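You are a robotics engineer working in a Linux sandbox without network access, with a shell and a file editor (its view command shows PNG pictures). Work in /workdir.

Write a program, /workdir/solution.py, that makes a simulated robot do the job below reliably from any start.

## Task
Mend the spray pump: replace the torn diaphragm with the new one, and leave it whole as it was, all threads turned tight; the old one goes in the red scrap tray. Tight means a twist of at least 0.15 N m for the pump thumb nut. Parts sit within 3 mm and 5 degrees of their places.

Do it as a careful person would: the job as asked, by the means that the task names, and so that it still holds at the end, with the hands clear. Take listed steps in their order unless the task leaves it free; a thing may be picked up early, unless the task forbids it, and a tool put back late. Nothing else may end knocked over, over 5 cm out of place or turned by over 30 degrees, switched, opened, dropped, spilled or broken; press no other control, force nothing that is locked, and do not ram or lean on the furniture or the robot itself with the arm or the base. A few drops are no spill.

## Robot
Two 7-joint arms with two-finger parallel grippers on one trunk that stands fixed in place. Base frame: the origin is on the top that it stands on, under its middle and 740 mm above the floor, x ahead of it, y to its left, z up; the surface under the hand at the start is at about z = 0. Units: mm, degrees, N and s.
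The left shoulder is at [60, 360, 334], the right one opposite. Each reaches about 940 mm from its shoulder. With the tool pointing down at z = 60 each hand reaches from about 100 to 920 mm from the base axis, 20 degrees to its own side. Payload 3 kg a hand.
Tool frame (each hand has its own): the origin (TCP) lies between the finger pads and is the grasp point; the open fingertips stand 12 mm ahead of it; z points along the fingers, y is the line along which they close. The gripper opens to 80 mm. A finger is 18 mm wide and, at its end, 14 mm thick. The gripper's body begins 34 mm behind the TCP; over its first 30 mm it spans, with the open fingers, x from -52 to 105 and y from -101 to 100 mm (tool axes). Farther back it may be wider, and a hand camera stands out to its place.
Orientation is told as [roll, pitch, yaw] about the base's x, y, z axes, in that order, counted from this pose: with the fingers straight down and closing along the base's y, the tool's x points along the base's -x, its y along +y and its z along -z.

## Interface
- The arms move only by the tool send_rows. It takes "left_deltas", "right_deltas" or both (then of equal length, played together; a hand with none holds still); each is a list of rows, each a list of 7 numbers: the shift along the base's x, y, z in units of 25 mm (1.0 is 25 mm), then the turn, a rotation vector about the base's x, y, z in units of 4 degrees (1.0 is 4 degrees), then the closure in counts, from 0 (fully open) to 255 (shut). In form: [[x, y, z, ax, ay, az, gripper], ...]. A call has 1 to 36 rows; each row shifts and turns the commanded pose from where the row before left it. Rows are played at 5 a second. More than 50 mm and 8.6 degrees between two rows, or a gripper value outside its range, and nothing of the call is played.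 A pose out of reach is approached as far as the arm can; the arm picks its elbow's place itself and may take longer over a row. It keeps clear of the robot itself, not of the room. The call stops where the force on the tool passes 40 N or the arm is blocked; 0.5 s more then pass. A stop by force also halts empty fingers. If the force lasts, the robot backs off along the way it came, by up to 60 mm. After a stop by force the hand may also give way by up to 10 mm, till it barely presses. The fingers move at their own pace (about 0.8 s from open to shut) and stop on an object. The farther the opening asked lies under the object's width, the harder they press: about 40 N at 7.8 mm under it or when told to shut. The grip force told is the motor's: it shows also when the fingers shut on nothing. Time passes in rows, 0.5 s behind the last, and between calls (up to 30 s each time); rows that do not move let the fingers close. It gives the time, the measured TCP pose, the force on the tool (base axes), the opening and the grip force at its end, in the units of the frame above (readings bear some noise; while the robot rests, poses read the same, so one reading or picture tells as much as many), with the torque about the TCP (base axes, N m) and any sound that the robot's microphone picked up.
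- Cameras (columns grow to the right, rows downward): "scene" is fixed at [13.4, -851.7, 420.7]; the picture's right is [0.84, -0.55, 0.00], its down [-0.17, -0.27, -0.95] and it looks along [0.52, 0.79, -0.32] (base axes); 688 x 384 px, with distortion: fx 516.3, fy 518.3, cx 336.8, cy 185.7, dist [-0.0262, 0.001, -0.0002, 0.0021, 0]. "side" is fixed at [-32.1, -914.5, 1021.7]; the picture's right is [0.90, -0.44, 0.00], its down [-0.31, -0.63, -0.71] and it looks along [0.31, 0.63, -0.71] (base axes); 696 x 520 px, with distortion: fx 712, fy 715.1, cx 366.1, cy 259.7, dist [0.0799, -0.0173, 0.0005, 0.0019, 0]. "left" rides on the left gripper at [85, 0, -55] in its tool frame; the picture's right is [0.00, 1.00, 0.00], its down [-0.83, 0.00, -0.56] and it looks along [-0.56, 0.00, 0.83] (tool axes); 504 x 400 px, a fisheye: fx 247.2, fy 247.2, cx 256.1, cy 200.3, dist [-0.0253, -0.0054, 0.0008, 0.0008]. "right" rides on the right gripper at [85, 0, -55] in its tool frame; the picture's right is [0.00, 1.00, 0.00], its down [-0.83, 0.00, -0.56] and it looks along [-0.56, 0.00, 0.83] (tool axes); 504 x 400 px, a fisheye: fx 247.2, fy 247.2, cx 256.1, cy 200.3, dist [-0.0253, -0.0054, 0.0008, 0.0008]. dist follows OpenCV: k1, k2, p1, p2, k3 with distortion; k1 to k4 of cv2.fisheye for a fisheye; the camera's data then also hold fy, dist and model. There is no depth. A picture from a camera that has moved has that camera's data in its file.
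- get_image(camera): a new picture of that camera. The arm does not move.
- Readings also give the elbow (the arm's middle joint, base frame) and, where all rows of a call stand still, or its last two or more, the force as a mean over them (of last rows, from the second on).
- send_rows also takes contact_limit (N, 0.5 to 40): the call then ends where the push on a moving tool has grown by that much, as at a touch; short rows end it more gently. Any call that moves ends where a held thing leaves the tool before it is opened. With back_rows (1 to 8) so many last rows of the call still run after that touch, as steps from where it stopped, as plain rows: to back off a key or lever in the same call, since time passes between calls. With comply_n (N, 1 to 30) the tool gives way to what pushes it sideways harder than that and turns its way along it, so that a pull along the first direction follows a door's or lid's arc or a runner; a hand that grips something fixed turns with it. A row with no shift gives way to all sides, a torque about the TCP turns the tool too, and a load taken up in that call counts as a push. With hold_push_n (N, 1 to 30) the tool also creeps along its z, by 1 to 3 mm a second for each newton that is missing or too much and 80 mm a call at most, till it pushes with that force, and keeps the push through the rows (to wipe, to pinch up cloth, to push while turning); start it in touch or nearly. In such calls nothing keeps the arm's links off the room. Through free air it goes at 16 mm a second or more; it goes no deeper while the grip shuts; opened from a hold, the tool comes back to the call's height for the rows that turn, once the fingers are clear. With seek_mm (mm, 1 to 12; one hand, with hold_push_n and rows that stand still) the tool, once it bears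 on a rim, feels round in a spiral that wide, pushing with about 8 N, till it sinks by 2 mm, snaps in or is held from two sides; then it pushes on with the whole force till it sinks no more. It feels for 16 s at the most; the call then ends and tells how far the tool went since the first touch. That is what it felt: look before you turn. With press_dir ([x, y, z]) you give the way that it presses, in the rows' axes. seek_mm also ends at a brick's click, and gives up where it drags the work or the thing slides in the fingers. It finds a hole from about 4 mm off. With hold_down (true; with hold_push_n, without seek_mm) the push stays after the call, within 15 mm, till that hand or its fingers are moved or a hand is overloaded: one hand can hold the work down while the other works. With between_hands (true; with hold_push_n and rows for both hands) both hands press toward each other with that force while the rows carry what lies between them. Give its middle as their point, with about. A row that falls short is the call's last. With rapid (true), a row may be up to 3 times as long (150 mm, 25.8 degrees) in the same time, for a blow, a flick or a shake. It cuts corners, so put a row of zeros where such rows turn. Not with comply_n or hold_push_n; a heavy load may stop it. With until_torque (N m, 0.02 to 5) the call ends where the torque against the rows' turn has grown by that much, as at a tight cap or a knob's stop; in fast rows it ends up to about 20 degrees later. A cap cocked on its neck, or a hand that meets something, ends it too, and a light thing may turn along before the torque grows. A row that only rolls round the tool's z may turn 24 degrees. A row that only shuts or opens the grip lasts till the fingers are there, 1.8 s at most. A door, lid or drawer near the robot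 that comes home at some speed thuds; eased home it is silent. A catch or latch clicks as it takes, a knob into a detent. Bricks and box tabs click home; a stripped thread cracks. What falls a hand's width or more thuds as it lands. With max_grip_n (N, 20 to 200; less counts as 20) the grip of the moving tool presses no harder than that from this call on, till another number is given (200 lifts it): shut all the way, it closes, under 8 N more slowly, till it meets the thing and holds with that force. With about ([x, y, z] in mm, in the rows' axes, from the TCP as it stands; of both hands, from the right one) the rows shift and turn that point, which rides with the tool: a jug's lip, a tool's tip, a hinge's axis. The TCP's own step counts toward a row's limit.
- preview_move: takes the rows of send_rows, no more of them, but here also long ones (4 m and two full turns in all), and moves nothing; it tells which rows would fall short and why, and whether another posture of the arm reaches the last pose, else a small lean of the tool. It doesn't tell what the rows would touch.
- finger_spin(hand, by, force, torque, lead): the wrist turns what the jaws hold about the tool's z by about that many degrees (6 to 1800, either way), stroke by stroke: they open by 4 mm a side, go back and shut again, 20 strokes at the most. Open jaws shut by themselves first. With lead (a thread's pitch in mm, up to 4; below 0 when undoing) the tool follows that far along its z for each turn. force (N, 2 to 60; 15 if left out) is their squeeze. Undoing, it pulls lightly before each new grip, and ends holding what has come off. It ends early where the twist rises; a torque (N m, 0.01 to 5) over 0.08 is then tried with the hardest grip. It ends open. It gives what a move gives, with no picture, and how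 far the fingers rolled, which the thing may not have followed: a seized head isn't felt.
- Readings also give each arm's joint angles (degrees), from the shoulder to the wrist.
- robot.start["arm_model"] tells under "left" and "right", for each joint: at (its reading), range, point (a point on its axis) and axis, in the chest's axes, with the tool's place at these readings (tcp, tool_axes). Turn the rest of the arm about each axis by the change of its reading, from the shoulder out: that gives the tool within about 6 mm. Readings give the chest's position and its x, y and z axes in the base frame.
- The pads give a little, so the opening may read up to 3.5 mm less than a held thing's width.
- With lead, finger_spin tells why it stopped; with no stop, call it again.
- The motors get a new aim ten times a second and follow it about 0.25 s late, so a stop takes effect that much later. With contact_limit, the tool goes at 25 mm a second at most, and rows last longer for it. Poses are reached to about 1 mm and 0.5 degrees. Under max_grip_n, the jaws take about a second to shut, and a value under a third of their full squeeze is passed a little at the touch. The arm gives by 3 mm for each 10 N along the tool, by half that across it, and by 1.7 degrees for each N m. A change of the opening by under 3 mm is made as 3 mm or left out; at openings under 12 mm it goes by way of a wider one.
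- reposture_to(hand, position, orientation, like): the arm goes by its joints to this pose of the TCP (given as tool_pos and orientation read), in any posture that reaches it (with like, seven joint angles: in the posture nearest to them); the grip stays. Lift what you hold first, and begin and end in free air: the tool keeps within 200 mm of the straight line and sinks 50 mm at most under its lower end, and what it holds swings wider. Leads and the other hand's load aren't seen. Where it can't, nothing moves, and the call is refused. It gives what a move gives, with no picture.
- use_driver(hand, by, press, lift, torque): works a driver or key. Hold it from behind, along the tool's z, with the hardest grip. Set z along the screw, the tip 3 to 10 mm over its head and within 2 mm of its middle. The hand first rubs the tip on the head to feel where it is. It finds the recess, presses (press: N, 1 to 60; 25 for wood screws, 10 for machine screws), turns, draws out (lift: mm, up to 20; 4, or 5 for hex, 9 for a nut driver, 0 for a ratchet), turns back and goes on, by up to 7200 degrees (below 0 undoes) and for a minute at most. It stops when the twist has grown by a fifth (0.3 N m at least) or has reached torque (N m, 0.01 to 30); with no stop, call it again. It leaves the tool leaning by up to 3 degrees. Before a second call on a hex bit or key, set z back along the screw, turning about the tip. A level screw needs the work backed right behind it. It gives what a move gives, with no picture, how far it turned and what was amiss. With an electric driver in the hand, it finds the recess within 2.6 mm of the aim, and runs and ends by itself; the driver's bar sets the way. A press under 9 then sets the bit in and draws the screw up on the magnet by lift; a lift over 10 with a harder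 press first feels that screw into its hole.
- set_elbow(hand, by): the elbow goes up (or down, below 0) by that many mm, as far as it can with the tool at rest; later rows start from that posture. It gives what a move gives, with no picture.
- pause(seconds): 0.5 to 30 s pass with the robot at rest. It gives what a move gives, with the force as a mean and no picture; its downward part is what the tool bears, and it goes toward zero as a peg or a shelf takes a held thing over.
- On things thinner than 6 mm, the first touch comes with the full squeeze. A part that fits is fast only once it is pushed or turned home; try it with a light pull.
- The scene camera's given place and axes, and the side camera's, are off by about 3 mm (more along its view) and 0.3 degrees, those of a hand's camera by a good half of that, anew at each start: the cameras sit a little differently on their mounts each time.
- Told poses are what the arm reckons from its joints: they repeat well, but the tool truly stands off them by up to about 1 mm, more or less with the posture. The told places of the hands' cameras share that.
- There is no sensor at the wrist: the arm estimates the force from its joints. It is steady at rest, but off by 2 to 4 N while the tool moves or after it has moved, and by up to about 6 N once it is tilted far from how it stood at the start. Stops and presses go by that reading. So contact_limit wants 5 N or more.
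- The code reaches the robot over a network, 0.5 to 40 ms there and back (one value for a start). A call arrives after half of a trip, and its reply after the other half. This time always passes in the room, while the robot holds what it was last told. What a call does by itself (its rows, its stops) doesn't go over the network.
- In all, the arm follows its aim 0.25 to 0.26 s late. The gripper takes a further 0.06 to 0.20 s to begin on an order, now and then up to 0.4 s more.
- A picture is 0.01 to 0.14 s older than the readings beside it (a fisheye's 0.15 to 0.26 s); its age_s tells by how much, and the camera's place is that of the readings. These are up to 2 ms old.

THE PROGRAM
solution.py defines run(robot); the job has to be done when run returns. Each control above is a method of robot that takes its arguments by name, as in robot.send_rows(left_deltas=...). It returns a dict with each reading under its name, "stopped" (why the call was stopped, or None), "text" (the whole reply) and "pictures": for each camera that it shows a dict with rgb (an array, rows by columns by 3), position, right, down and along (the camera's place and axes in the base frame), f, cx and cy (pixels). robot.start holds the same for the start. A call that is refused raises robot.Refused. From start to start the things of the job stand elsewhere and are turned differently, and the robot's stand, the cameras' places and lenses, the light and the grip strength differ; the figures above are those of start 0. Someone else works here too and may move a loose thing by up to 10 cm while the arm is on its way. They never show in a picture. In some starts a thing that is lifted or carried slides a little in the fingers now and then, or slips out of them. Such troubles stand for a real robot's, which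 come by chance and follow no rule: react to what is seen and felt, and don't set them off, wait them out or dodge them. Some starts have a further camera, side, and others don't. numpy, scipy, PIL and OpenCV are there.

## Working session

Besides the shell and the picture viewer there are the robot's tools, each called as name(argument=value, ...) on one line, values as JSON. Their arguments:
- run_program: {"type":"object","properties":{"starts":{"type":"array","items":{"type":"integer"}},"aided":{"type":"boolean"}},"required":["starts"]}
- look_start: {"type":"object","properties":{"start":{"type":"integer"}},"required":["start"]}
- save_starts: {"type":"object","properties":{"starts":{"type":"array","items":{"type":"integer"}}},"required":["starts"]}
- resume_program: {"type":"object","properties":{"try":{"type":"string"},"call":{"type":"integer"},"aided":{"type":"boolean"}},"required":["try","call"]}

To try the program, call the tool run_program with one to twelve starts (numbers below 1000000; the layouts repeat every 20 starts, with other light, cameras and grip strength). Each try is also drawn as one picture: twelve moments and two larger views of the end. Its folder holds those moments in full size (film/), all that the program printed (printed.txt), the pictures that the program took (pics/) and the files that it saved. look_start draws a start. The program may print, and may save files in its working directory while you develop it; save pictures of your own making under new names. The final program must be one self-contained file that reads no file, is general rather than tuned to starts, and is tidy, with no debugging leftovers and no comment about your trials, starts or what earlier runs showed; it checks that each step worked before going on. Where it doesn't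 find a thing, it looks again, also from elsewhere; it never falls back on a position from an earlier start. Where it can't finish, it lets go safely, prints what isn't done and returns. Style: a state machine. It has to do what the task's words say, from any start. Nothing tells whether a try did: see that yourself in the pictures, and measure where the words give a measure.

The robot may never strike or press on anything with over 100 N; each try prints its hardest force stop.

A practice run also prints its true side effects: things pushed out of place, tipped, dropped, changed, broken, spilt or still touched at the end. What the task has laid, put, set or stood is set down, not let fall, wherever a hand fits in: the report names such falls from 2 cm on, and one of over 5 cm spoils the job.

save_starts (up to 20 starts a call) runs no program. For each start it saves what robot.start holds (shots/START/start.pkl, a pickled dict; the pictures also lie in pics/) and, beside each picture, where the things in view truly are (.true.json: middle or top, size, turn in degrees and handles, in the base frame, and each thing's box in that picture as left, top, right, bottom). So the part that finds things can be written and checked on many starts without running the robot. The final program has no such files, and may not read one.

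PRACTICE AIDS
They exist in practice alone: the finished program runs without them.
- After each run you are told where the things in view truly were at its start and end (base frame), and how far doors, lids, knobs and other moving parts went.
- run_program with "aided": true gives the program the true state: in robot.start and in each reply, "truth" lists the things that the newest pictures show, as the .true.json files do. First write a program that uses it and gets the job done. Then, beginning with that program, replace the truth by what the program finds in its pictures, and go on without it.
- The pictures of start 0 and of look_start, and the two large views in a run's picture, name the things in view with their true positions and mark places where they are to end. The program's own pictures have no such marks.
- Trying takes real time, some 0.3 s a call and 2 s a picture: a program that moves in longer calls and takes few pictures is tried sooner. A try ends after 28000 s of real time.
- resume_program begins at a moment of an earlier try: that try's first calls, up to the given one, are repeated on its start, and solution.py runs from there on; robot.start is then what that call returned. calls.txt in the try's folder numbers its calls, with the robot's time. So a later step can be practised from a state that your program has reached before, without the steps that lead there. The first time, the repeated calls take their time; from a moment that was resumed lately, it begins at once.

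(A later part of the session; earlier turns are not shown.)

```bash
cd /workdir/src; cat e_bench.py
```

```text
# ---------------------------------------------------------------------------- what lies where

class Part:
    """A loose part. Its place is "pump", "table", "tray", "hand", "astray" (lying anyhow) or "lost".

    hold is the TCP of its usual grip and the width there. pinches are other ways to take it: a point,
    the closing axis (None for any across a round body) and the width. It looks the same after a turn by period.
    """

    def __init__(self, name, shape, colours, seat, period, hold, pinches, place="pump"):
        self.name, self.shape, self.colours, self.seat, self.period = name, shape, colours, seat, period
        self.hold, self.width = hold
        self.pinches, self.place = pinches, place
        self.pose = None
        self.strokes = 0
        self.proofs = 0
        self.snags = 0
        self.sought = False

    @property
    def thing(self):
        return self.shape, self.pose

    def squashes(self, width):
        """Whether a grip of this width takes a rubber diaphragm edge to edge."""
        return self.shape in (NEW, TORN) and width > 40


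def make_parts():
    across, along = (0, 1, 0), (1, 0, 0)
    knob = (0, 0, 16.5), 14.6
    sheet = [((0, 0, 8.5), None, 14.6), *(((x, 0, 1.5), across, 54) for x in (0, -22, 22))]
    nuts = [Part(name, NUT, ["red"], level(x, 0, 63), 1, ((0, 0, 24.5), 21), [((0, 0, 22.2), None, 21)])
            for name, x in zip(("inlet thumb nut", "outlet thumb nut"), STUDS)]
    head = Part("pump head", HEAD, ["red", "black"], level(0, 0, 57), 360, ((27, 0, 14.2), 54),
                [((-27, 0, 3), across, 54), ((27, 0, 3), across, 54), ((0, 0, 13), along, 45)])
    valve = Part("valve plate", VALVE, ["orange", "green", "white"], level(0, 0, 45), 360, ((0, 0, 14.5), 54),
                 [*(((x, 0, 6), across, 54) for x in (0, -24, 24)), *(((0, y, 6), UP, 12) for y in (-19, 19))])
    torn = Part("torn diaphragm", TORN, ["brown"], level(0, 0, 42), 180, knob, sheet)
    new = Part("new diaphragm", NEW, ["blue"], level(0, 0, 42), 180, knob, sheet, "lost")
    return nuts, head, valve, torn, new


def wide(width):
    """The opening for going round something of this width."""
    return round(width + (12 if width > 40 else 18))


def off_route(points, start, end):
    """How far points lie from the straight way between two others."""
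    share = np.clip((points - start) @ unit(end - start).T / max(np.linalg.norm(end - start), 1), 0, 1)
    return np.linalg.norm(points - start - share[..., None] * (end - start), axis=-1)


class Bench:
    """The things on the table as last seen, and the plans that follow from them."""

    def __init__(self, hand):
        self.hand = hand
        self.nuts, self.head, self.valve, self.torn, self.new = make_parts()
        self.parts = [*self.nuts, self.head, self.valve, self.torn, self.new]
        self.pump = self.tray = self.leaflet = None
        self.held = self.grasp = None

    def things(self, without=None):
        fixed = [(BODY, self.pump), (TRAY_WALLS, self.tray), (LEAFLET, self.leaflet)]
        loose = [part.thing for part in self.parts if part is not without and part.place not in ("hand", "lost")]
        return [(shape, frame) for shape, frame in fixed + loose if frame is not None]

    def seat(self, part):
        return self.pump @ part.seat

    def room(self, tool, opening, things):
        """The least room round the hand at this pose."""
        least = 20.0
        for shape, frame in ((fingers(round(opening)), tool), (PALM, tool), (KNUCKLE, pose(self.hand.knuckle(tool)))):
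            least = clearance(shape, frame, things, min(least, shape.lowest(frame) + 2))
            if least < 0:
                break
        return least

    def awkwardness(self, spots):
        """How far these spots lie inside the zones round the robot and the leaflet where a hand has little freedom."""
        total = sum(np.maximum(0, radius - np.linalg.norm(spots - centre, axis=1))
                    for centre, radius in (((0, 0), 290), ((60, 360), 330), ((60, -360), 330)))
        if self.leaflet is not None:
            points = apply(inverse(self.leaflet), np.c_[spots, np.full(len(spots), 20)])
            total += np.maximum(0, 150 - LEAFLET.distance(points))
        return total + np.maximum(0, np.linalg.norm(spots - (60, 360), axis=1) - 660)

    def route(self, goal):
        """Up, across and down to the goal, no higher than it takes to pass over everything."""
        hand, things = self.hand, self.things()
        start, end = hand.aim.copy(), hand.numbers(goal)
        way, angle = np.linalg.norm((end - start)[:2]), np.linalg.norm((end - start)[3:])
        if way < 4 and angle < 5:
            return [goal]
        height = min(start[2], end[2])
        if any(part.place == "lost" for part in self.parts):
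            height = max(height, 130)
        for share in np.linspace(0, 1, 2 + int(way / 15 + angle / 12)):
            numbers = start + (end - start) * share
            while height < 400:
                numbers[2] = height
                tool = hand.frame(numbers)
                spare = self.room(tool, hand.opening, things) - 10
                if self.held:
                    carried = tool @ self.grasp
                    spare = min(spare, clearance(self.held.shape, carried, things, 10) - 5,
                                self.held.shape.lowest(carried) - 15)
                if spare >= 0:
                    break
                height += max(2, -spare)
        start[2], end[2] = max(start[2], height), max(end[2], height)
        return [hand.frame(start), hand.frame(end), goal]

    def first_workable(self, tools, opening, margin, without=None, above=None):
        """The first pose that leaves the hand room and that the arm reaches, coming in along the tool or from above."""
        things = [*self.things(without), (STAND, np.eye(4))]

        def approach(tool):
            return backed(tool, 60) if above is None else shifted(tool, UP * above)
        roomy = (tool for tool in tools if self.hand.may_reach(tool)
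                 and self.room(tool, opening, things) >= margin and self.room(approach(tool), opening, things) >= margin)
        return next((tool for tool in islice(roomy, 40) if self.hand.reaches([*self.route(approach(tool)), tool])), None)

    def usual_grip(self, part):
        """The grip from straight above that suits the work on the pump, or None."""
        yaw = heading(part.pose[:3, 0])
        if part.period == 360:
            way = 1 if self.hand.twist(self.pump @ pose(rotation=DOWN)) <= 90 else -1
            tools = [tool_pose(apply(part.pose, np.multiply(part.hold, (way, 1, 1))), yaw + 90 - 90 * way)]
        else:
            place = apply(part.pose, part.hold)
            yaws = ([yaw + turned + extra for extra in (0, -25, 25) for turned in (0, 180)] if part.period == 180
                    else self.hand.easy_yaw(place) + np.array([0, 30, -30, 60, -60, 90, -90, 120, -120]))
            tools = [tool_pose(place, each) for each in yaws]
            tools.sort(key=lambda tool: self.hand.twist(tool) > 100)
        return self.first_workable(tools, wide(part.width), 2, part)

    def righted(self, grasp, slant):
        """The hand's turn that holds a part upright but for slant, toward the way it hangs in a plumb hand."""
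        needed = swing(grasp[:3, 2], -UP)
        return pose(rotation=DOWN @ turn(unit(needed) * max(0, np.linalg.norm(needed) - slant)))

    def set_down(self, part, grasp, opening):
        """The hand's pose that sets a part on the table at the origin as upright as the hand can, and the slant left."""
        for slant in range(0, 185, 5):
            tool = self.righted(grasp, slant)
            middle = apply(tool @ grasp, part.shape.middle)
            tool = shifted(tool, -np.r_[middle[:2], part.shape.lowest(tool @ grasp)])
            if tilt(tool @ pose(rotation=DOWN)) < 80 and PALM.lowest(tool) > 5 and fingers(opening).lowest(tool) > -1:
                break
        return tool, slant

    def any_grip(self, part):
        """The grip, however slanted, after which the part can be set down most upright; and the width there."""
        choices = []
        for rank, (point, axis, width) in enumerate(part.pinches):
            centre, own = apply(part.pose, point), part.pose[:3, 2]
            if axis is None:
                flat = unit(np.cross(own, UP + (1e-4, 0, 0)))
                axes = [turn(own * angle) @ flat for angle in range(0, 360, 15)]
            else:
                axes = [way * part.pose[:3, :3] @ axis for way in (1, -1)]
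            for closing in axes:
                plumb = unit(closing * closing[2] - UP)
                for pitch in range(-45, 46, 5) if abs(closing[2]) < 0.7 else ():
                    forward = turn(closing * pitch) @ plumb
                    rotation = np.c_[np.cross(closing, forward), closing, forward]
                    for depth in (3, 6, 8.5, 11):
                        tool = pose(centre - depth * forward, rotation)
                        if (fingers(wide(width)).lowest(tool) > 0.8 and PALM.lowest(tool) > 5
                                and self.hand.may_reach(tool)):
                            slant = self.set_down(part, inverse(tool) @ part.pose, wide(width))[1]
                            askew = 90 - abs(90 - angle_between(forward, own))
                            cost = (3 * slant + 0.3 * angle_between(forward, -UP) + 0.3 * askew + 1.5 * depth + 3 * rank
                                    + 40 * part.squashes(width) + 30 * self.hand.may_overturn(tool)
                                    + 0.1 * self.hand.twist(tool))
                            choices.append((cost, tool, width))
        choices.sort(key=lambda choice: choice[0])
        things, previews = [*self.things(part), (STAND, np.eye(4))], 0
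        for _, tool, width in choices:
            if previews < 40 and all(self.room(backed(tool, back), wide(width), things) >= 2
                                     and self.room(backed(tool, back), wide(width), [part.thing]) >= 1.5
                                     for back in (0, 10, 30, 60)):
                previews += 1
                if self.hand.reaches([*self.route(backed(tool, 60)), tool]):
                    return tool, width
        return None, None

    def shove(self, part):
        """A straight push with shut fingers that takes a part to a roomier place: its first and last pose."""
        shape, things = part.shape, [*self.things(part), (STAND, np.eye(4))]
        middle, tight = apply(part.pose, shape.middle), min(clearance(shape, part.pose, things), 0) - 1
        shares = np.array([(0, 0, 0), (0.35, 0, 0), (-0.35, 0, 0), (0, 0.35, 0), (0, -0.35, 0)])
        targets = apply(part.pose, shape.middle + shares * (shape.high - shape.low))
        targets[:, 2] = np.maximum(6.5, targets[:, 2] - 4) + FINGERTIP
        choices = {}
        for angle in range(0, 360, 15):
            way = turn(UP * angle)[:, 0]
            for length in range(10, 121, 10):
                room = clearance(shape, shifted(part.pose, way * length), things, 35)
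                if room < tight:
                    break
                if length >= 30:
                    choice = length - 5 * room + 2 * self.awkwardness((middle + way * length)[None, :2])[0], angle, length
                    choices[angle] = min(choices.get(angle, choice), choice)
        for lean, target, (_, angle, length) in product((0, 25, -25), targets, sorted(choices.values())):
            way = turn(UP * angle)[:, 0]
            for yaw in range(angle, angle + 360, 90):
                last = tool_pose(target + way * (length - shape.radius), yaw, way * lean)
                if not self.hand.may_reach(last) or self.room(last, 0, things) < 1:
                    continue
                behind = (tool_pose(target - way * back, yaw, way * lean) for back in range(10, 120, 3))
                start = next((tool for tool in behind if self.room(tool, 0, [part.thing]) >= 4
                              and self.room(shifted(tool, UP * 20), 0, [part.thing]) >= 4), None)
                if (start is not None
                        and all(self.room(shifted(start, way * far), 0, things) >= 1 for far in range(0, length + 5, 10))
                        and self.first_workable([start], 0, 1, above=40) is not None):
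                    return start, shifted(start, way * (length + 4))
        return None, None

    def sidestep(self):
        """A free pose beside the hand's own, as nearly toward the open table as may be."""
        hand, things = self.hand, self.things()
        ahead = heading((420, 0) - hand.aim[:2])
        tools = (shifted(hand.tool, 40 * turn(UP * (ahead + extra))[:, 0] + UP * rise)
                 for rise in (30, 0) for extra in (0, 45, -45, 90, -90))
        return next((tool for tool in tools if self.room(tool, hand.opening, things) > 2 and hand.reaches([tool])), None)

    def parking(self, opening, chosen=None):
        """The hand's pose that sets the held part on a free spot near the pump, off the ways of the others;
        near the pose that was chosen before, if any."""
        part, things = self.held, [*self.things(), (STAND, np.eye(4))]
        tool, slant = self.set_down(part, self.grasp, opening)
        home = self.pump[:2, 3]
        spots = home + 15 * (np.indices((49, 49)).reshape(2, -1).T - 24)
        spots = spots[spots[:, 0] > 100]
        costs = np.linalg.norm(spots - home, axis=1) + 3 * self.awkwardness(spots)
        ends = [other.pose[:2, 3] for other in self.parts if other.place == "table"]
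        for end in ends + [self.tray[:2, 3]] * (self.torn.place != "tray"):
            costs += 1.5 * np.maximum(0, 90 - off_route(spots, home, end))
        for end in ends:
            costs += 1.5 * np.maximum(0, 90 - np.array([off_route(end, home, spot) for spot in spots]))
        margin = 38 if slant < 20 else 60
        if chosen is not None:
            costs, margin = 3 * np.linalg.norm(spots - (chosen @ self.grasp)[:2, 3], axis=1), margin - 8
        usual = heading(self.pump[:3, 0]) - heading((tool @ self.grasp)[:3, 0])
        turns = {usual + extra: 0.7 * abs(wrap(extra, part.period / 2))
                 + 0.1 * self.hand.twist(level(*home, 0, usual + extra) @ tool) for extra in range(-180, 180, 30)}
        choices = sorted((cost + effort, k, yaw) for k, cost in enumerate(costs) for yaw, effort in turns.items())

        def free(goal):
            return (self.hand.may_reach(goal, 40) and not self.hand.may_overturn(goal)
                    and clearance(part.shape, goal @ self.grasp, things, margin) >= margin
                    and all(self.room(each, opening + 10, things) >= 12
                            for each in (shifted(goal, UP * 12), backed(goal, 85))))
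        goals = (level(*spots[k], 0, yaw) @ tool for _, k, yaw in choices)
        return self.first_workable(filter(free, goals), opening, 0, above=25)

    def tray_spot(self, opening, chosen=None):
        """The hand's pose that lays the held part in the tray; the hand leans if the tray is too near its shoulder."""
        shape, outward = self.held.shape, unit((self.tray[:3, 3] - self.hand.shoulder) * (1, 1, 0))
        offsets = sorted(((x, y) for x in (0, -18, 18) for y in (0, -14, 14)), key=np.linalg.norm)
        tools = []
        for lean in (0, 6, 12, 18):
            for x, y in offsets:
                for yaw in (0, 180):
                    laid = self.tray @ level(x, y, 0, yaw)
                    laid[:3, :3] = turn(np.cross(UP, outward) * lean) @ laid[:3, :3]
                    laid[2, 3] += self.tray[2, 3] + TRAY_FLOOR - shape.lowest(laid)
                    tools.append(laid @ inverse(self.grasp))
        if chosen is None:
            tools.sort(key=lambda tool: not self.hand.may_reach(tool, 20))
        else:
            tools.sort(key=lambda tool: np.abs(apply(tool - chosen, PALM.corners)).max())
        return self.first_workable(tools, opening, -1, above=35)

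    def viewpoints(self, spot, height, count):
        """Up to count poses from which the camera sees a spot from different sides."""
        hand, found = self.hand, []
        outward = spot[:2] - hand.shoulder[:2]
        place = np.r_[hand.shoulder[:2] + unit(outward) * np.clip(np.linalg.norm(outward), 330, 720), height]
        for roll in (0, -110, 110, -55, 55)[:count]:
            yaw = hand.easy_yaw(place) + roll
            tools = (tool_pose(place + (x, y * hand.side, z), yaw) for x, y, z in (
                (0, 0, 0), (-50, 0, 20), (60, 30, 0), (0, 70, 0), (-60, 0, 120), (110, 80, 40)))
            found.append(self.first_workable(tools, 80, 15, above=0))
        return sorted((tool for tool in found if tool is not None), key=lambda tool: -hand.numbers(tool)[6])

    def is_seated(self, part, frame):
        """Whether this pose is the part's place on the pump; a nut may stand anywhere up its stud."""
        offset = inverse(self.seat(part)) @ frame
        high, slack = (9, 12) if part in self.nuts else (2.5, 3.5)
        return (np.linalg.norm(offset[:2, 3]) < 2.5 and -3 < offset[2, 3] < high and tilt(offset) < slack
                and abs(wrap(heading(offset[:3, 0]), part.period / 2)) < 4)

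    def in_tray(self, part):
        corners = apply(inverse(self.tray) @ part.pose, part.shape.corners)
        return bool((np.abs(corners[:, :2]) < (83, 58)).all())

    def may_rest(self, part, frame):
        """Whether the part could lie like this: on something, and not inside anything."""
        solid = [(BLOCK, self.pump), (LEAFLET, self.leaflet), (STAND, np.eye(4))]
        height = part.shape.lowest(frame)
        room = clearance(part.shape, frame, [thing for thing in solid if thing[1] is not None])
        borne = (min(height, clearance(part.shape, frame, self.things(part))) < 5
                 or height < 30 and sum(other.place == "lost" for other in self.parts) > 1)
        return min(height, room) > -4 and borne

    def matcher(self, part, views, off_pump=False):
        """A matcher for the part that overlooks known things of its colours, and the pump if told to."""
        known = [(LEAFLET, self.leaflet), (STAND, np.eye(4)), (BLOCK, self.pump if off_pump else None)]
        if "red" in part.colours:
            known += [(TRAY, self.tray), *(nut.thing for nut in self.nuts if nut is not part and nut.place != "lost")]
        return Matcher(part.shape, views, [thing for thing in known if thing[1] is not None])

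    def see_seated(self, part, views):
        """Whether the views show the part on its seat; if so, that is noted."""
        seat = self.seat(part)
        starts = [shifted(seat, UP * z) for z in ((0, 3, 6) if part in self.nuts else (0,))]
        frame, agreeing = best_fit(part.shape, starts, views, SEATED, blockers=self.things(part))
        seated = agreeing > 0.5 and self.is_seated(part, frame) and self.matcher(part, views).quality(frame) > -0.2
        if seated:
            part.pose, part.place = frame if part in self.nuts else seat, "pump"
        return seated

    def see_unmoved(self, part, views):
        """Whether the views show the part about where it was; if so, its pose is brought up to date."""
        flat = level(*part.pose[:2, 3], 0, heading(part.pose[:3, 0]))
        trials = dict(table=[(flat, LEVEL, 0.6), (part.pose, SLIGHT, 0.7)], tray=[(part.pose, LEVEL, 0.4)],
                      astray=[(part.pose, SLIGHT, 0.4)])
        for start, spread, enough in trials[part.place]:
            frame, agreeing = fit_edges(part.shape, start, views, spread, blockers=self.things(part))
            if agreeing > enough:
                part.pose = frame
                return True
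        return False

    def see_level(self, part, views):
        """Whether the views show the part upright on the table; if so, that is noted."""
        frame, agreeing = find_level(self.matcher(part, views, True), part.colours, self.things(part))
        found = agreeing > 0.65 and tilt(frame) < 2.5 and abs(frame[2, 3]) < 3 and self.may_rest(part, frame)
        if found:
            part.pose, part.place = frame, "table"
        return found

    def see_anyhow(self, part, views):
        """Whether the views show the part at all; if so, that is noted."""
        if self.see_seated(part, views):
            return True
        fits = [find_anyhow(self.matcher(part, views, off_pump), part.colours, self.things(part),
                            lambda each: self.may_rest(part, each)) for off_pump in {False, part is self.head}]
        frame, agreeing = max(fits, key=lambda fit: fit[1])
        seen = agreeing > 0.5
        if (not seen or tilt(frame) < 5 and abs(frame[2, 3]) < 3.5) and self.see_level(part, views):
            return True
        if seen:
            part.pose, part.place = frame, "astray"
        return seen
```

```bash
cd /workdir/src; head -c 29000 f_job.py
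```

```text
# ---------------------------------------------------------------------------- the job

LOOKOUTS = [(330, 60, 0), (330, -200, 0), (400, 260, -45), (300, -60, -150), (380, -280, -100), (330, 100, -120)]
NUT_GRIP_HEIGHT = 91.5
STROKE = 240
THREAD_STROKES = 8
TIGHT_TORQUES = (0.3, 0.3, 0.3, 0.25, 0.25, 0.2)
FACET_STEP = 17  # the nut has facets, and the pads slip on its corners: each new try grips elsewhere
MOST_SETBACKS = 40


class Mender:
    """The state machine. Each state is a method that gives the next state, or None at the end.

    The left hand does the job; the right one fetches a part that the left cannot see or get at.
    """

    def __init__(self, robot):
        self.left, self.right = Hand(robot, "left"), Hand(robot, "right")
        self.bench = Bench(self.left)
        self.part = None
        self.width = self.grip_opening = 0.0
        self.setbacks = 0
        self.calibrated = self.stuck = False

    def run(self):
        state = self.make_room
        while state:
            try:
                state = state()
            except Exception as trouble:  # a setback, a refused call, or a picture that nothing can be made of
                print(f"{state.__name__}, {self.part.name if self.part else 'pump'}: {trouble}")
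                self.setbacks += 1
                if isinstance(trouble, Snag) and self.part and self.part.place != "pump":
                    self.part.snags += 1
                if state == self.give_up:
                    break
                state = self.regroup if self.setbacks < MOST_SETBACKS else self.give_up

    # ------------------------------------------------------------------ small steps

    @property
    def hand(self):
        return self.bench.hand

    def use(self, hand):
        """Make this the working hand, after taking the other one out of its way."""
        other = self.hand
        if hand is not other:
            self.go(other.plumb((330, 60 * other.side, 380)))
            other.move(other.plumb((380, 680 * other.side, 420)))
            self.bench.hand = hand
            hand.move(hand.plumb((330, 60 * hand.side, 380)))

    def lookouts(self):
        return [tool_pose((x, y * self.hand.side, 320), yaw * self.hand.side) for x, y, yaw in LOOKOUTS]

    def look_from(self, tools):
        views = []
        for tool in tools:
            self.go(tool)
            views.append(self.hand.look())
        return views

    def check_held(self, stopped=None):
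        bench = self.bench
        if bench.held and (self.hand.opening < self.grip_opening - 6 or "left the tool" in (stopped or "")):
            part = bench.held
            part.pose, part.place, bench.held = self.hand.measured @ bench.grasp, "lost", None
            raise Setback("it slipped out of the fingers")

    def touch(self, tool, force, step=2.0):
        """Move gently toward a pose. Gives whether something stopped the hand."""
        stopped = self.hand.try_move(tool, step, contact_limit=force)
        self.check_held(stopped)
        if stopped == OUT_OF_REACH:
            raise halted(stopped)
        return bool(stopped)

    def go(self, goal):
        for tool in self.bench.route(goal):
            stopped = self.hand.try_move(tool, 20 if self.bench.held else 35)
            self.check_held(stopped)
            if stopped:
                raise halted(stopped)

    def rise(self, height):
        """Lift the empty hand, stepping aside where the arm cannot go straight up."""
        hand = self.hand
        for _ in range(4):
            if hand.try_move(shifted(hand.tool, UP * max(0, height - hand.aim[2])), 5, contact_limit=20) != OUT_OF_REACH:
                return
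            aside = self.bench.sidestep()
            if aside is not None:
                hand.try_move(aside, 5, contact_limit=20)

    def close_in(self, tool):
        if self.touch(tool, 9, 5) and np.linalg.norm(self.hand.measured[:3, 3] - tool[:3, 3]) > 2:
            raise Setback("the fingers met something on the way in")

    def shut_on(self, part, width):
        soft = part.squashes(width)
        self.hand.jaws(0, SOFT_GRIP_FORCE if soft else GRIP_FORCE)
        self.width, self.grip_opening = width, self.hand.opening
        if not (0.45 * width if soft else width - 5) < self.grip_opening < width + 5:
            raise Setback(f"the jaws shut to {self.grip_opening:.0f} mm instead of {width:.0f} mm")

    def take(self, part):
        """Count the part between the shut jaws as held, lift it free and see how it sits."""
        bench, hand = self.bench, self.hand
        bench.held, bench.grasp, part.place = part, inverse(hand.measured) @ part.pose, "hand"
        part.snags = 0
        lowest = part.shape.lowest(part.pose)
        rise = STUD_TOP + 6 - lowest if gap(part.pose, bench.pump) < 60 else 25
        if self.touch(shifted(hand.tool, UP * max(rise, 5)), 18, 5):
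            raise Setback("it catches on something")
        self.study_grasp()

    def study_grasp(self):
        """Measure how the held part sits in the fingers. Gives whether the picture was clear."""
        bench, view = self.bench, self.hand.look()
        self.check_held()
        shape = bench.held.shape
        pitched = [nudged(view.tool, np.array([0, 0, 0, 0, pitch, 0]), UP * 3) @ bench.grasp
                   for pitch in (0, -6, 6, -15, 15, -30, 30, -45, 45)]
        spread = np.array([3, 0, 3, 0, 6, 8 * (bench.held.period == 180)])
        matched = Matcher(shape, [view]).climb(np.array(pitched), spread, view.tool[:3, :3], rivals=3)
        frame, agreeing = best_fit(shape, [*pitched, *matched], [view], GRIPPED, view.tool)
        if agreeing > 0.45:
            bench.grasp = inverse(view.tool) @ frame
        return agreeing > 0.6

    def pick(self, part):
        """Take a part in its usual grip, or in any if it has to be moved first. Gives whether it is the usual one."""
        bench, hand = self.bench, self.hand
        for attempt in range(5):
            tool, width = bench.usual_grip(part) if part.place != "astray" else None, part.width
            usual = tool is not None
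            if not usual:
                tool, width = bench.any_grip(part)
            if tool is None:
                if part.snags:
                    self.push_clear(part)
                raise Snag("there was no way to take hold of it")
            above = backed(tool, 60)
            if attempt and np.abs(apply(above - hand.tool, PALM.corners)).max() < 15:
                break
            hand.jaws(wide(width))
            self.go(above)
            views = [self.hand.look()]
            if not (bench.see_seated(part, views) if part.place == "pump" else bench.see_unmoved(part, views)
                    or part.place == "table" and bench.see_level(part, views)):
                raise Setback("it is not where it was")
        hand.jaws(wide(width))
        self.go(above)
        self.close_in(tool)
        if part.place == "table":
            before = part.pose
            if not bench.see_unmoved(part, [self.hand.look()]) or gap(before, part.pose) > 3:
                raise Setback("it was moved as the hand came")
        self.shut_on(part, width)
        self.take(part)
        return usual

    def push_clear(self, part):
        start, end = self.bench.shove(part)
        if start is not None:
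            self.hand.jaws(0)
            self.go(shifted(start, UP * 40))
            self.close_in(start)
            self.touch(end, 10, 4)
            pushed = self.hand.measured[:3, 3] - start[:3, 3]
            part.pose = shifted(part.pose, pushed)
            self.touch(shifted(self.hand.tool, UP * 40 - 8 * unit(pushed)), 20, 5)

    def let_go(self, place):
        bench, hand = self.bench, self.hand
        part = bench.held
        part.pose, part.place, bench.held = hand.measured @ bench.grasp, place, None
        hand.jaws(wide(self.width))
        hand.try_move(backed(hand.tool, 60), 5, contact_limit=20)

    def put_down_here(self):
        self.hand.try_move(shifted(self.hand.tool, -UP * self.hand.aim[2]), 5, contact_limit=6)
        self.let_go("lost")

    def lay(self, plan, above):
        """Carry the held part to where plan says, and lower it until it bears on what is below."""
        tool = None
        for attempt in range(4):
            tool = plan(wide(self.width), tool)
            if tool is None:
                raise Setback("there is no room to set it down")
            if attempt and np.abs(apply(shifted(tool, UP * above) - self.hand.tool, PALM.corners)).max() < 25:
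                break
            self.go(shifted(tool, UP * above))
            self.study_grasp()
        self.go(shifted(tool, UP * above))
        self.touch(shifted(tool, -UP * 4), 6)
        return self.hand.measured[2, 3] - tool[2, 3]

    def park(self):
        """Set the held part down on the table, and see that it stays there."""
        bench, part = self.bench, self.bench.held
        self.lay(bench.parking, 20)
        upright = tilt(self.hand.measured @ bench.grasp) < 15
        self.let_go("table" if upright else "lost")
        if upright and not bench.see_unmoved(part, [self.hand.look()]):
            part.place = "lost"

    def see_tray(self):
        bench, view = self.bench, self.hand.look()
        hidden = [(bench.held.shape, view.tool @ bench.grasp)] if bench.held else []
        frame, agreeing = fit_edges(TRAY, bench.tray, [view], LEVEL, blockers=hidden)
        if agreeing < 0.4:
            self.go(shifted(self.hand.tool, UP * 130))
            view = self.hand.look()
            frame, agreeing = find_level(Matcher(TRAY, [view]), ["red"])
            if agreeing < 0.3:
                raise Setback("the tray is not to be seen")
        bench.tray = level(*frame[:2, 3], 0, heading(frame[:3, 0]))

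    def thread_on(self, aim):
        """Lower the held part over the studs; aim gives the hand's pose for a height of the part's foot."""
        bench, hand = self.bench, self.hand
        part, top = bench.held, bench.pump[2, 3] + STUD_TOP
        bottom = top - 6 if part in bench.nuts else bench.seat(part)[2, 3]
        for shift in ((0, 0, 0), (0, 0, 0), (1.2, 0, 0), (-1.2, 0, 0), (0, 1.2, 0), (0, -1.2, 0)):
            self.go(aim(top + 6))
            if not self.study_grasp() or angle_between(bench.grasp[:3, 2], -UP) > 8:
                raise Setback("it sits badly in the fingers")
            self.go(shifted(aim(top + 6), shift))
            for force in (6, 12, 20):
                self.touch(shifted(aim(bottom - 2.5), shift), force)
                foot = (hand.measured @ bench.grasp)[2, 3]
                if foot < bottom + (3.5 if part in bench.nuts else 2):
                    return
                if foot > top - 4:
                    break
            self.touch(shifted(hand.tool, UP * (top + 6 - foot)), 25, 5)
        raise Setback("it does not go onto the studs")

    def at_stud(self, nut, roll, lift=0.0):
        """The hand's pose on a nut's stud, with the wrist rolled from the middle of its range."""
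        place = apply(self.bench.pump, (nut.seat[0, 3], 0, NUT_GRIP_HEIGHT + lift))
        return tool_pose(place, self.hand.easy_yaw(place) + roll)

    def reach_nut(self, nut, roll):
        self.hand.jaws(32)
        self.go(self.at_stud(nut, roll, 45))
        if not self.bench.see_seated(nut, [self.hand.look()]):
            raise Setback("it is not on its stud")
        self.close_in(self.at_stud(nut, roll))

    def leave_nut(self, nut):
        self.hand.move(backed(self.hand.tool, 45), 15)
        if not self.bench.see_seated(nut, [self.hand.look()]):
            raise Setback("it is no longer on its stud")

    def search_round(self, spot, count):
        """Look round a spot for the part, and at the parts there that it may have hit. Gives whether it is seen."""
        bench, part = self.bench, self.part
        part.place = "lost"
        views = self.look_from(bench.viewpoints(spot[:3, 3], (150, 130, 180)[self.setbacks % 3], count))
        if not views:
            return False
        for other in bench.parts:
            if other.place == "table" and gap(other.pose, spot) < 130 and not bench.see_unmoved(other, views):
                other.place = "lost"
        return bench.see_anyhow(part, views)

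    # ------------------------------------------------------------------ states

    def make_room(self):
        """Lift both hands over everything, and put the right one out of the way."""
        for hand, place in ((self.right, (380, -680, 420)), (self.left, (330, 60, 380))):
            hand.move(shifted(hand.tool, UP * max(0, place[2] - hand.aim[2])))
            hand.move(hand.plumb(place))
        return self.survey

    def survey(self):
        """Look over the table, from more and more places, till the pump, the tray and the new diaphragm are found."""
        bench, views = self.bench, []
        bench.pump = None
        for tool in self.lookouts():
            self.hand.move(tool)
            views.append(self.hand.look())
            if len(views) < 2:
                continue
            stands = [level(x, y, 0, heading((x, y)) - 90 + skew)
                      for x in range(350, 900, 25) for y in range(-600, 601, 50) for skew in range(-45, 46, 15)]
            leaflet, agreeing = find_level(Matcher(LEAFLET, views), ["paper"], frames=stands)
            bench.leaflet = leaflet if agreeing > 0.25 else None
            known = bench.things()
            pump, pump_agreeing = find_level(Matcher(PUMP, views, known), ["red"])
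            tray, tray_agreeing = find_level(Matcher(TRAY, views, known), ["red"])
            if pump_agreeing > 0.55 and tray_agreeing > 0.3 and bench.see_level(bench.new, views):
                bench.pump, bench.tray = pump, tray
                for part in bench.parts[:-1]:
                    part.pose = bench.seat(part)
                return self.calibrate
        print("The pump, the tray or the new diaphragm is not to be seen.")
        return self.give_up

    def calibrate(self):
        """Look at the pump from several sides, to learn its exact place and the camera's seat on the hand."""
        bench = self.bench
        views = self.look_from(bench.viewpoints(bench.pump[:3, 3], 140, 5))
        if len(views) < 3:
            raise Setback("too few places to see it from")
        pump, _ = fit_edges(PUMP, bench.pump, views, LEVEL)
        pump, agreeing = fit_edges(PUMP, level(*pump[:2, 3], 0, heading(pump[:3, 0])), views, (5, 5, 0.01, 0.2, 0.2, 3),
                                   mount_spread=(3, 3, 4, 0.3, 0.3, 0.3))
        if agreeing < 0.6:
            raise Setback("its pictures do not agree")
        self.hand.mount, self.calibrated = views[0].mount, True
        bench.pump = level(*apply(pump, UP * 70) - UP * 70, heading(pump[:3, 0]))
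        for part in bench.parts[:-1]:
            part.pose = bench.seat(part)
        return self.choose

    def choose(self):
        """Pick the next step from where the parts are."""
        self.hand.unwind()
        bench = self.bench
        stack = [*bench.nuts, bench.head, bench.valve]
        astray = sorted((part for part in bench.parts if part.place == "astray"),
                        key=lambda part: -apply(part.pose, part.shape.middle)[2])
        lost = [part for part in bench.parts if part.place == "lost"]
        steps = [(part, self.find) for part in lost if not part.sought]
        steps += [(part, self.discard if part is bench.torn and not part.snags % 2 else self.set_aside)
                  for part in astray]
        steps += [(part, self.set_aside) for part in bench.parts if part.place == "table" and part.snags % 2]
        steps += [(part, self.find) for part in lost[self.setbacks % max(len(lost), 1):]]
        if bench.torn.place == "pump":
            steps += [(part, self.unscrew if part in bench.nuts else self.set_aside)
                      for part in stack if part.place == "pump"]
        steps += [(bench.torn, self.discard)] * (bench.torn.place != "tray")
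        steps += [(part, self.fit) for part in (bench.new, bench.valve, bench.head) if part.place != "pump"]
        steps += [(nut, self.screw_on) for nut in bench.nuts if nut.place != "pump" or nut.strokes < THREAD_STROKES]
        steps += [(nut, self.tighten) for nut in sorted(bench.nuts, key=lambda nut: nut.proofs) if nut.proofs < 3]
        part, state = steps[0] if steps else (None, self.inspect)
        self.part = None
        self.use(self.right if part and part.snags % 2 and part.place != "pump" else self.left)
        self.part = part
        return state

    def unscrew(self):
        """Undo a nut stroke by stroke till a light pull lifts it, and stand it on the table."""
        nut, hand = self.part, self.hand
        self.reach_nut(nut, -STROKE / 2)
        for _ in range(2 * THREAD_STROKES):
            self.shut_on(nut, nut.width)
            hand.move(self.at_stud(nut, STROKE / 2, 0.5))
            nut.strokes -= 1
            if nut.strokes < -THREAD_STROKES:
                free = not self.touch(self.at_stud(nut, STROKE / 2, 10), 7)
                if free:
                    nut.pose = shifted(self.bench.seat(nut), UP * 14.5)
                    self.take(nut)
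                    self.park()
                    return self.choose
                hand.move(self.at_stud(nut, STROKE / 2, 0.5))
            hand.jaws(32)
            hand.move(self.at_stud(nut, -STROKE / 2))
        raise Setback("it does not come off")

    def set_aside(self):
        """Put a part on the table: off the pump, or from wherever it fell."""
        self.pick(self.part)
        self.park()
        return self.choose

    def discard(self):
        """Lay the torn diaphragm in the tray."""
        bench, part = self.bench, self.part
        self.pick(part)
        if angle_between(bench.grasp[:3, 2], -UP) > 15:
            self.park()
            return self.choose
        tool = bench.tray_spot(wide(self.width))
        if tool is not None:
            self.go(shifted(tool, UP * 35))
            self.see_tray()
        self.lay(bench.tray_spot, 35)
        self.let_go("tray")
        part.pose = level(*part.pose[:2, 3], TRAY_FLOOR, heading(part.pose[:3, 0]))
        view = self.hand.look()
        frame, agreeing = fit_edges(TRAY, bench.tray, [view], LEVEL)
        if agreeing > 0.3:
            bench.tray = frame
        if not (agreeing > 0.3 and bench.see_unmoved(part, [view]) and bench.in_tray(part)):
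            raise Setback("it does not lie in the tray")
        return self.choose

    def fit(self):
        """Put a plate or the new diaphragm on the studs."""
        bench, part = self.bench, self.part
        if not self.pick(part):
            self.park()
            return self.choose

        def aim(foot):
            seat = bench.seat(part)
            seat[2, 3] = foot
            tools = [seat @ level(0, 0, 0, yaw) @ inverse(bench.grasp) for yaw in range(0, 360, part.period)]
            return min(tools, key=self.hand.twist)
        self.thread_on(aim)
        self.let_go("pump")
        if not bench.see_seated(part, [self.hand.look()]):
            raise Setback("it does not sit on its seat")
        return self.choose

    def screw_on(self):
        """Set a nut on its stud and run it most of the way down."""
        bench, hand, nut = self.bench, self.hand, self.part
        nut.strokes = max(nut.strokes, 0)
        if nut.place == "pump":
            self.reach_nut(nut, STROKE / 2)
        elif not self.pick(nut):
            self.park()
            return self.choose
        else:
            nut.strokes = nut.proofs = 0
            stud = level(*bench.seat(nut)[:2, 3])

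            def aim(foot):
                tool = level(0, 0, 0, hand.easy_yaw(stud[:3, 3]) + STROKE / 2) @ bench.righted(bench.grasp, 0)
                return shifted(tool, stud[:3, 3] + UP * foot - (tool @ bench.grasp)[:3, 3])
            self.thread_on(aim)
            start = hand.tool
            if fingers(21).lowest(start) > bench.seat(bench.head)[2, 3] + 21.5:
                for angle in np.linspace(0, STROKE, 5)[1:]:
                    hand.move(stud @ level(0, 0, -0.9 * angle / STROKE, -angle) @ inverse(stud) @ start)
                nut.strokes = 1
            nut.pose, nut.place, bench.held = shifted(bench.seat(nut), UP * 5), "pump", None
            hand.jaws(32)
            hand.move(self.at_stud(nut, hand.aim[6] - hand.easy_yaw(stud[:3, 3]), 0.5))
        while nut.strokes < THREAD_STROKES:
            hand.move(self.at_stud(nut, STROKE / 2, 0.5))
            self.shut_on(nut, nut.width)
            hand.move(self.at_stud(nut, -STROKE / 2, -0.1))
            nut.strokes += 1
            hand.jaws(32)
        self.leave_nut(nut)
        return self.choose

    def tighten(self):
        """Turn a nut till the twist has risen. It counts as proved once that happens again at once, or twice more."""
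        nut, hand = self.part, self.hand
        self.reach_nut(nut, STROKE / 2)
        for attempt, torque in enumerate(TIGHT_TORQUES):
            rolled, stopped = hand.spin(by=90 if nut.proofs else 420, force=30, torque=torque)
            roll = STROKE / 2 - FACET_STEP * (attempt + 1)
            hand.move(tool_pose(hand.aim[:3], hand.easy_yaw(hand.aim) + roll, hand.aim[3:6]))
            hand.move(self.at_stud(nut, roll))
            if "twist" in stopped or "too hard" in stopped:
                self.leave_nut(nut)
                if (inverse(self.bench.seat(nut)) @ nut.pose)[2, 3] > 2.5:
                    break
                nut.proofs += 2 if rolled < 40 else 1
                return self.choose
        raise Setback("it does not turn tight on its seat")

    def inspect(self):
        """See from two sides that the pump is whole, and take the hand away."""
        bench = self.bench
        views = self.look_from(bench.viewpoints(bench.pump[:3, 3], 140, 2))
        for self.part in (bench.head, *bench.nuts):
            if not bench.see_seated(self.part, views or [self.hand.look()]):
                raise Setback("it is not in its place")
        self.go(self.hand.plumb(bench.pump[:3, 3] + UP * 300))
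        print("The pump is mended and the torn diaphragm lies in the tray.")
        return None

    def find(self):
        """Look for a lost part round where it last was, then over the whole table."""
        bench, part = self.bench, self.part
        self.hand.jaws(80)
        last, part.sought = part.pose, True
        found = self.search_round(last, 3)
        if not found or gap(part.pose, last) > 70:
            found = found or bench.see_anyhow(part, self.look_from(self.lookouts()))
            found = found and self.search_round(part.pose, 5)
        if not found:
            part.pose = last
            raise Snag("it is not to be seen")
        part.sought = False
        return self.choose

    def regroup(self):
        """After a setback: put down what is held, back away, and doubt where the part is."""
        bench, hand = self.bench, self.hand
        if bench.held and self.stuck:
            self.put_down_here()
        elif bench.held:
            self.stuck = True
            hand.unwind()
            if self.touch(shifted(hand.tool, UP * 40), 18, 5):
                self.let_go("lost")
            else:
                self.park()
        else:
            hand.jaws(min(80, max(hand.opening + 10, wide(self.width))))
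            if self.part:
                self.part.place = "lost"
            self.rise(130)
        self.stuck = False
        return self.choose if self.calibrated else self.survey

    def give_up(self):
        """Let go, lift the hand clear and tell what is left to do."""
        bench, hand = self.bench, self.hand
        left = ["the torn diaphragm is not in the tray"] * (bench.torn.place != "tray")
        left += [f"the {part.name} is not on the pump" for part in bench.parts
                 if part is not bench.torn and part.place != "pump"]
        left += [f"the {nut.name} is not tight" for nut in bench.nuts if nut.strokes and not nut.proofs]
        print("Not done: " + "; ".join(left or ["the last check of the pump failed"]) + ".")
        if bench.held:
            self.put_down_here()
        hand.jaws(min(80, hand.opening + 14))
        self.rise(250)
        return None


def run(robot):
    Mender(robot).run()
```

```bash
cd /workdir/src; tail -c +29001 f_job.py; echo ------; cat z_hooks.py; echo -----; cat x_drop.txt; cat /workdir/sumlog.sh; cat /tmp/p1.py
```

```text
------


# ======== development hooks (not part of the final program)
import pickle, time
np.set_printoptions(precision=1, suppress=True, linewidth=220)
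LOG = open('log.txt', 'w')
DEV = dict(n=0, state='', m=None, carry=0)
def log(*a):
    print('%7.1f' % DEV['m'].hand.reading['t'], *a, file=LOG, flush=True)
_print = print
def six(T): return np.r_[T[:3, 3], Rotation.from_matrix(T[:3, :3]).as_rotvec(degrees=True)]
def brief(T): return 'None' if T is None else '%s yaw %.1f tilt %.1f' % (T[:3, 3], heading(T[:3, 0]), tilt(T))
def hook(cls, name, after=None, before=None):
    f = getattr(cls, name)
    def g(self, *a, **k):
        if before: before(self, *a, **k)
        r = f(self, *a, **k)
        if after: after(r, self, *a, **k)
        return r
    g.__name__ = name
    setattr(cls, name, g)
def _init(r, m, robot): DEV['m'] = m
hook(Mender, '__init__', _init)
for _n in 'survey calibrate unscrew set_aside discard fit screw_on tighten inspect find regroup give_up'.split():
    def _b(m, n=_n):
        DEV['state'] = n
        e = __import__('sys').exc_info()[1]
        log('==', n, m.part.name if m.part else '', m.part.place if m.part else '', '!! RIGHT' * (m.hand.name == 'right'))
    hook(Mender, _n, before=_b)
def _si(r, e, *a):
    if DEV['m']: log('!! SETBACK', *a)
def _sinit(self, *a):
    Exception.__init__(self, *a); _si(None, self, *a)
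Setback.__init__ = _sinit
def _look(v, h):
    m = DEV['m']
    DEV['n'] += 1
    b = m.bench
    pickle.dump(dict(hand=h.name, pic=v.lens, tool=v.tool, opening=m.hand.opening, balance=v.balance, mount=v.mount, pump=b.pump, tray=b.tray, leaflet=b.leaflet,
                     parts=[(p.place, p.pose) for p in b.parts], grasp=b.grasp, held=b.parts.index(b.held) if b.held else None, truth=m.hand.reading.get('truth')),
                open('%03d_%s.pkl' % (DEV['n'], DEV['state']), 'wb'))
hook(Hand, 'look', _look)
_fe = fit_edges
def fit_edges(*a, **k):
    r = _fe(*a, **k); DEV['ag'] = r[1]; return r
_bf = best_fit
def best_fit(*a, **k):
    r = _bf(*a, **k); DEV['ag'] = r[1]; DEV['fit'] = r[0]; return r
for _n in 'see_seated see_unmoved see_level see_anyhow'.split():
    hook(Bench, _n, lambda r, b, p, v, n=_n: log('  #%d' % DEV['n'], n, p.name, bool(r), 'ag %.2f' % DEV.get('ag', -1), p.place,
         brief(p.pose) if n != 'see_seated' else six(inverse(b.seat(p)) @ DEV['fit'])))
hook(Mender, 'study_grasp', lambda r, m: log('  #%d grasp' % DEV['n'], r, 'ag %.2f' % DEV['ag'], m.bench.grasp[:3, 3], 'up', m.bench.grasp[:3, 2] * 57.3, 'yaw %.1f' % heading(-m.bench.grasp[:3, 0]), 'op', m.hand.opening))
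hook(Mender, 'survey', lambda r, m: log('  pump', brief(m.bench.pump), 'tray', brief(m.bench.tray), 'leaf', brief(m.bench.leaflet)))
hook(Mender, 'calibrate', lambda r, m: log('  pump', brief(m.bench.pump), 'ag %.2f' % DEV['ag'], 'mount', m.hand.mount[:3, 3]))
hook(Mender, 'touch', lambda r, m, tool, force, step=2: log('  touch', force, r, m.hand.measured[:3, 3], 'short %.1f' % np.linalg.norm(m.hand.measured[:3, 3] - tool[:3, 3]), 'F', m.hand.reading[m.hand.name + '_ft_force']))
hook(Mender, 'see_tray', lambda r, m: log('  #%d tray' % DEV['n'], brief(m.bench.tray), 'ag %.2f' % DEV['ag']))
hook(Hand, 'spin', lambda r, h, **k: log('  spin', r))
hook(Hand, 'send', lambda r, h, *a, **k: r and 'as much as was asked' not in r and log('  !! stop', r[:150], h.measured[:3, 3], re.findall(r'\(row \d+: ([^;]*)', h.reading['text'])[:1], h.joints))
hook(Bench, 'any_grip', lambda r, b, p: log('  any_grip', None if r[0] is None else (b.hand.numbers(r[0]), r[1], 'slant', b.set_down(p, inverse(r[0]) @ p.pose, wide(r[1]))[1])))
hook(Bench, 'parking', lambda r, b, *o: log('  parking', None if r is None else b.hand.numbers(r)))
hook(Bench, 'tray_spot', lambda r, b, *o: log('  tray_spot', None if r is None else b.hand.numbers(r)))
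def truths(m, name=None):
    tr = m.hand.reading.get('truth') or []
    return [(t['name'][-9:], t.get('centre'), t.get('yaw'), t.get('tilt')) for t in tr if name is None or name in t['name']]
def _nuts(r, h, **k):
    log('  grip', h.reading['left_grip_force'], 'nuts', [t['yaw'] for t in (h.robot.get_image(camera='left').get('truth') or []) if 'nut' in t['name']])
hook(Hand, 'spin', _nuts)
hook(Mender, 'shut_on', lambda r, m, p, w: DEV.get('g') or log('  grip force', m.hand.reading['left_grip_force']) or DEV.update(g=1))
hook(Hand, 'unwind', before=lambda h: abs(h.joints[4]) >= 100 and log('  !! unwind', h.joints), after=lambda r, h: abs(h.joints[4]) >= 100 and log('  !! unwind failed', h.joints))
hook(Bench, 'shove', lambda r, b, p: log('  !! shove', None if r[0] is None else (b.hand.numbers(r[0]), r[1][:3, 3])))
import builtins, collections, traceback
SAID = collections.Counter()
def print(*a, **k):
    if 'file' in k: return builtins.print(*a, **k)
    e = __import__('sys').exc_info()[1]
    if e is not None and not isinstance(e, Setback):
        log('!! EXC', traceback.format_exc()); builtins.print('EXC', repr(e))
    SAID[a[0]] += 1
    if SAID[a[0]] <= 1 or SAID[a[0]] % 10 == 0: builtins.print(*a, '' if SAID[a[0]] == 1 else 'x%d' % SAID[a[0]], **k)
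-----
# injected drops (testing only)
import random as _r
_send = Hand.send
DROP = dict(n=0, rng=None)
def _dsend(self, rows, **limits):
    m = DEV['m']
    if DROP['rng'] is None: DROP['rng'] = _r.Random(str(self.robot.start['left_tool_pos']) + 'SALT2')
    rng = DROP['rng']
    moving = len(rows) >= 2 and sum(np.linalg.norm(r[:3]) for r in rows) > 0.6
    down = sum(r[2] for r in rows) < -0.1
    if m and m.bench.held and moving and not down and DROP['n'] < 6 and rng.random() < (0.1 if limits else 0.22 if abs(sum(r[2] for r in rows)) < 0.3 else 0.08):
        DROP['n'] += 1
        k = rng.randrange(len(rows))
        loose = float(np.clip((80 - m.width - 14) / 80 * 255, 0, 255))
        rest = [r[:6] + [loose] for r in rows[k:k + 3]]
        _send(self, rows[:k] + rest + [[0.0] * 6 + [loose]] * 3)
        _send(self, [[0.0] * 6 + [loose]] * 2)
        log('!! INJECT drop of', m.bench.held.name, self.measured[:3, 3])
        return 'the held thing left the tool'
    return _send(self, rows, **limits)
Hand.send = _dsend
def _truth(r, m):
    tr = m.hand.robot.get_image(camera='scene').get('truth') or []
    key = m.part.name.split()[0] if 'nut' not in m.part.name else 'nut'
    key = 'head' if 'head' in m.part.name else key
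    log('  !! truth', [(t.get('centre'), t.get('yaw'), t.get('tilt')) for t in tr if key in t['name']], '| seen', apply(m.part.pose, m.part.shape.middle), m.part.place)
hook(Mender, 'search_round', lambda r, m, *a: _truth(r, m))
#!/bin/bash
for d in /workdir/runs/$1_start*; do echo "--- $(basename $d)"; grep -h "!!\|any_grip\|see_anyhow\|grip force\|grasp False" $d/log.txt | cut -c1-${2:-150} | head -${3:-14}; grep -h "spin" $d/log.txt | sed 's/.*spin (\([0-9]*\).0, .\(.\{0,14\}\).*/\1 \2/; s/the twist at t//' | tr '\n' ','; echo; done
import re
def sub(f,a,b,n=1):
    s=open(f).read(); assert s.count(a)>=1,(f,a); assert n!=1 or s.count(a)==1,(f,a,s.count(a)); open(f,'w').write(s.replace(a,b))
```

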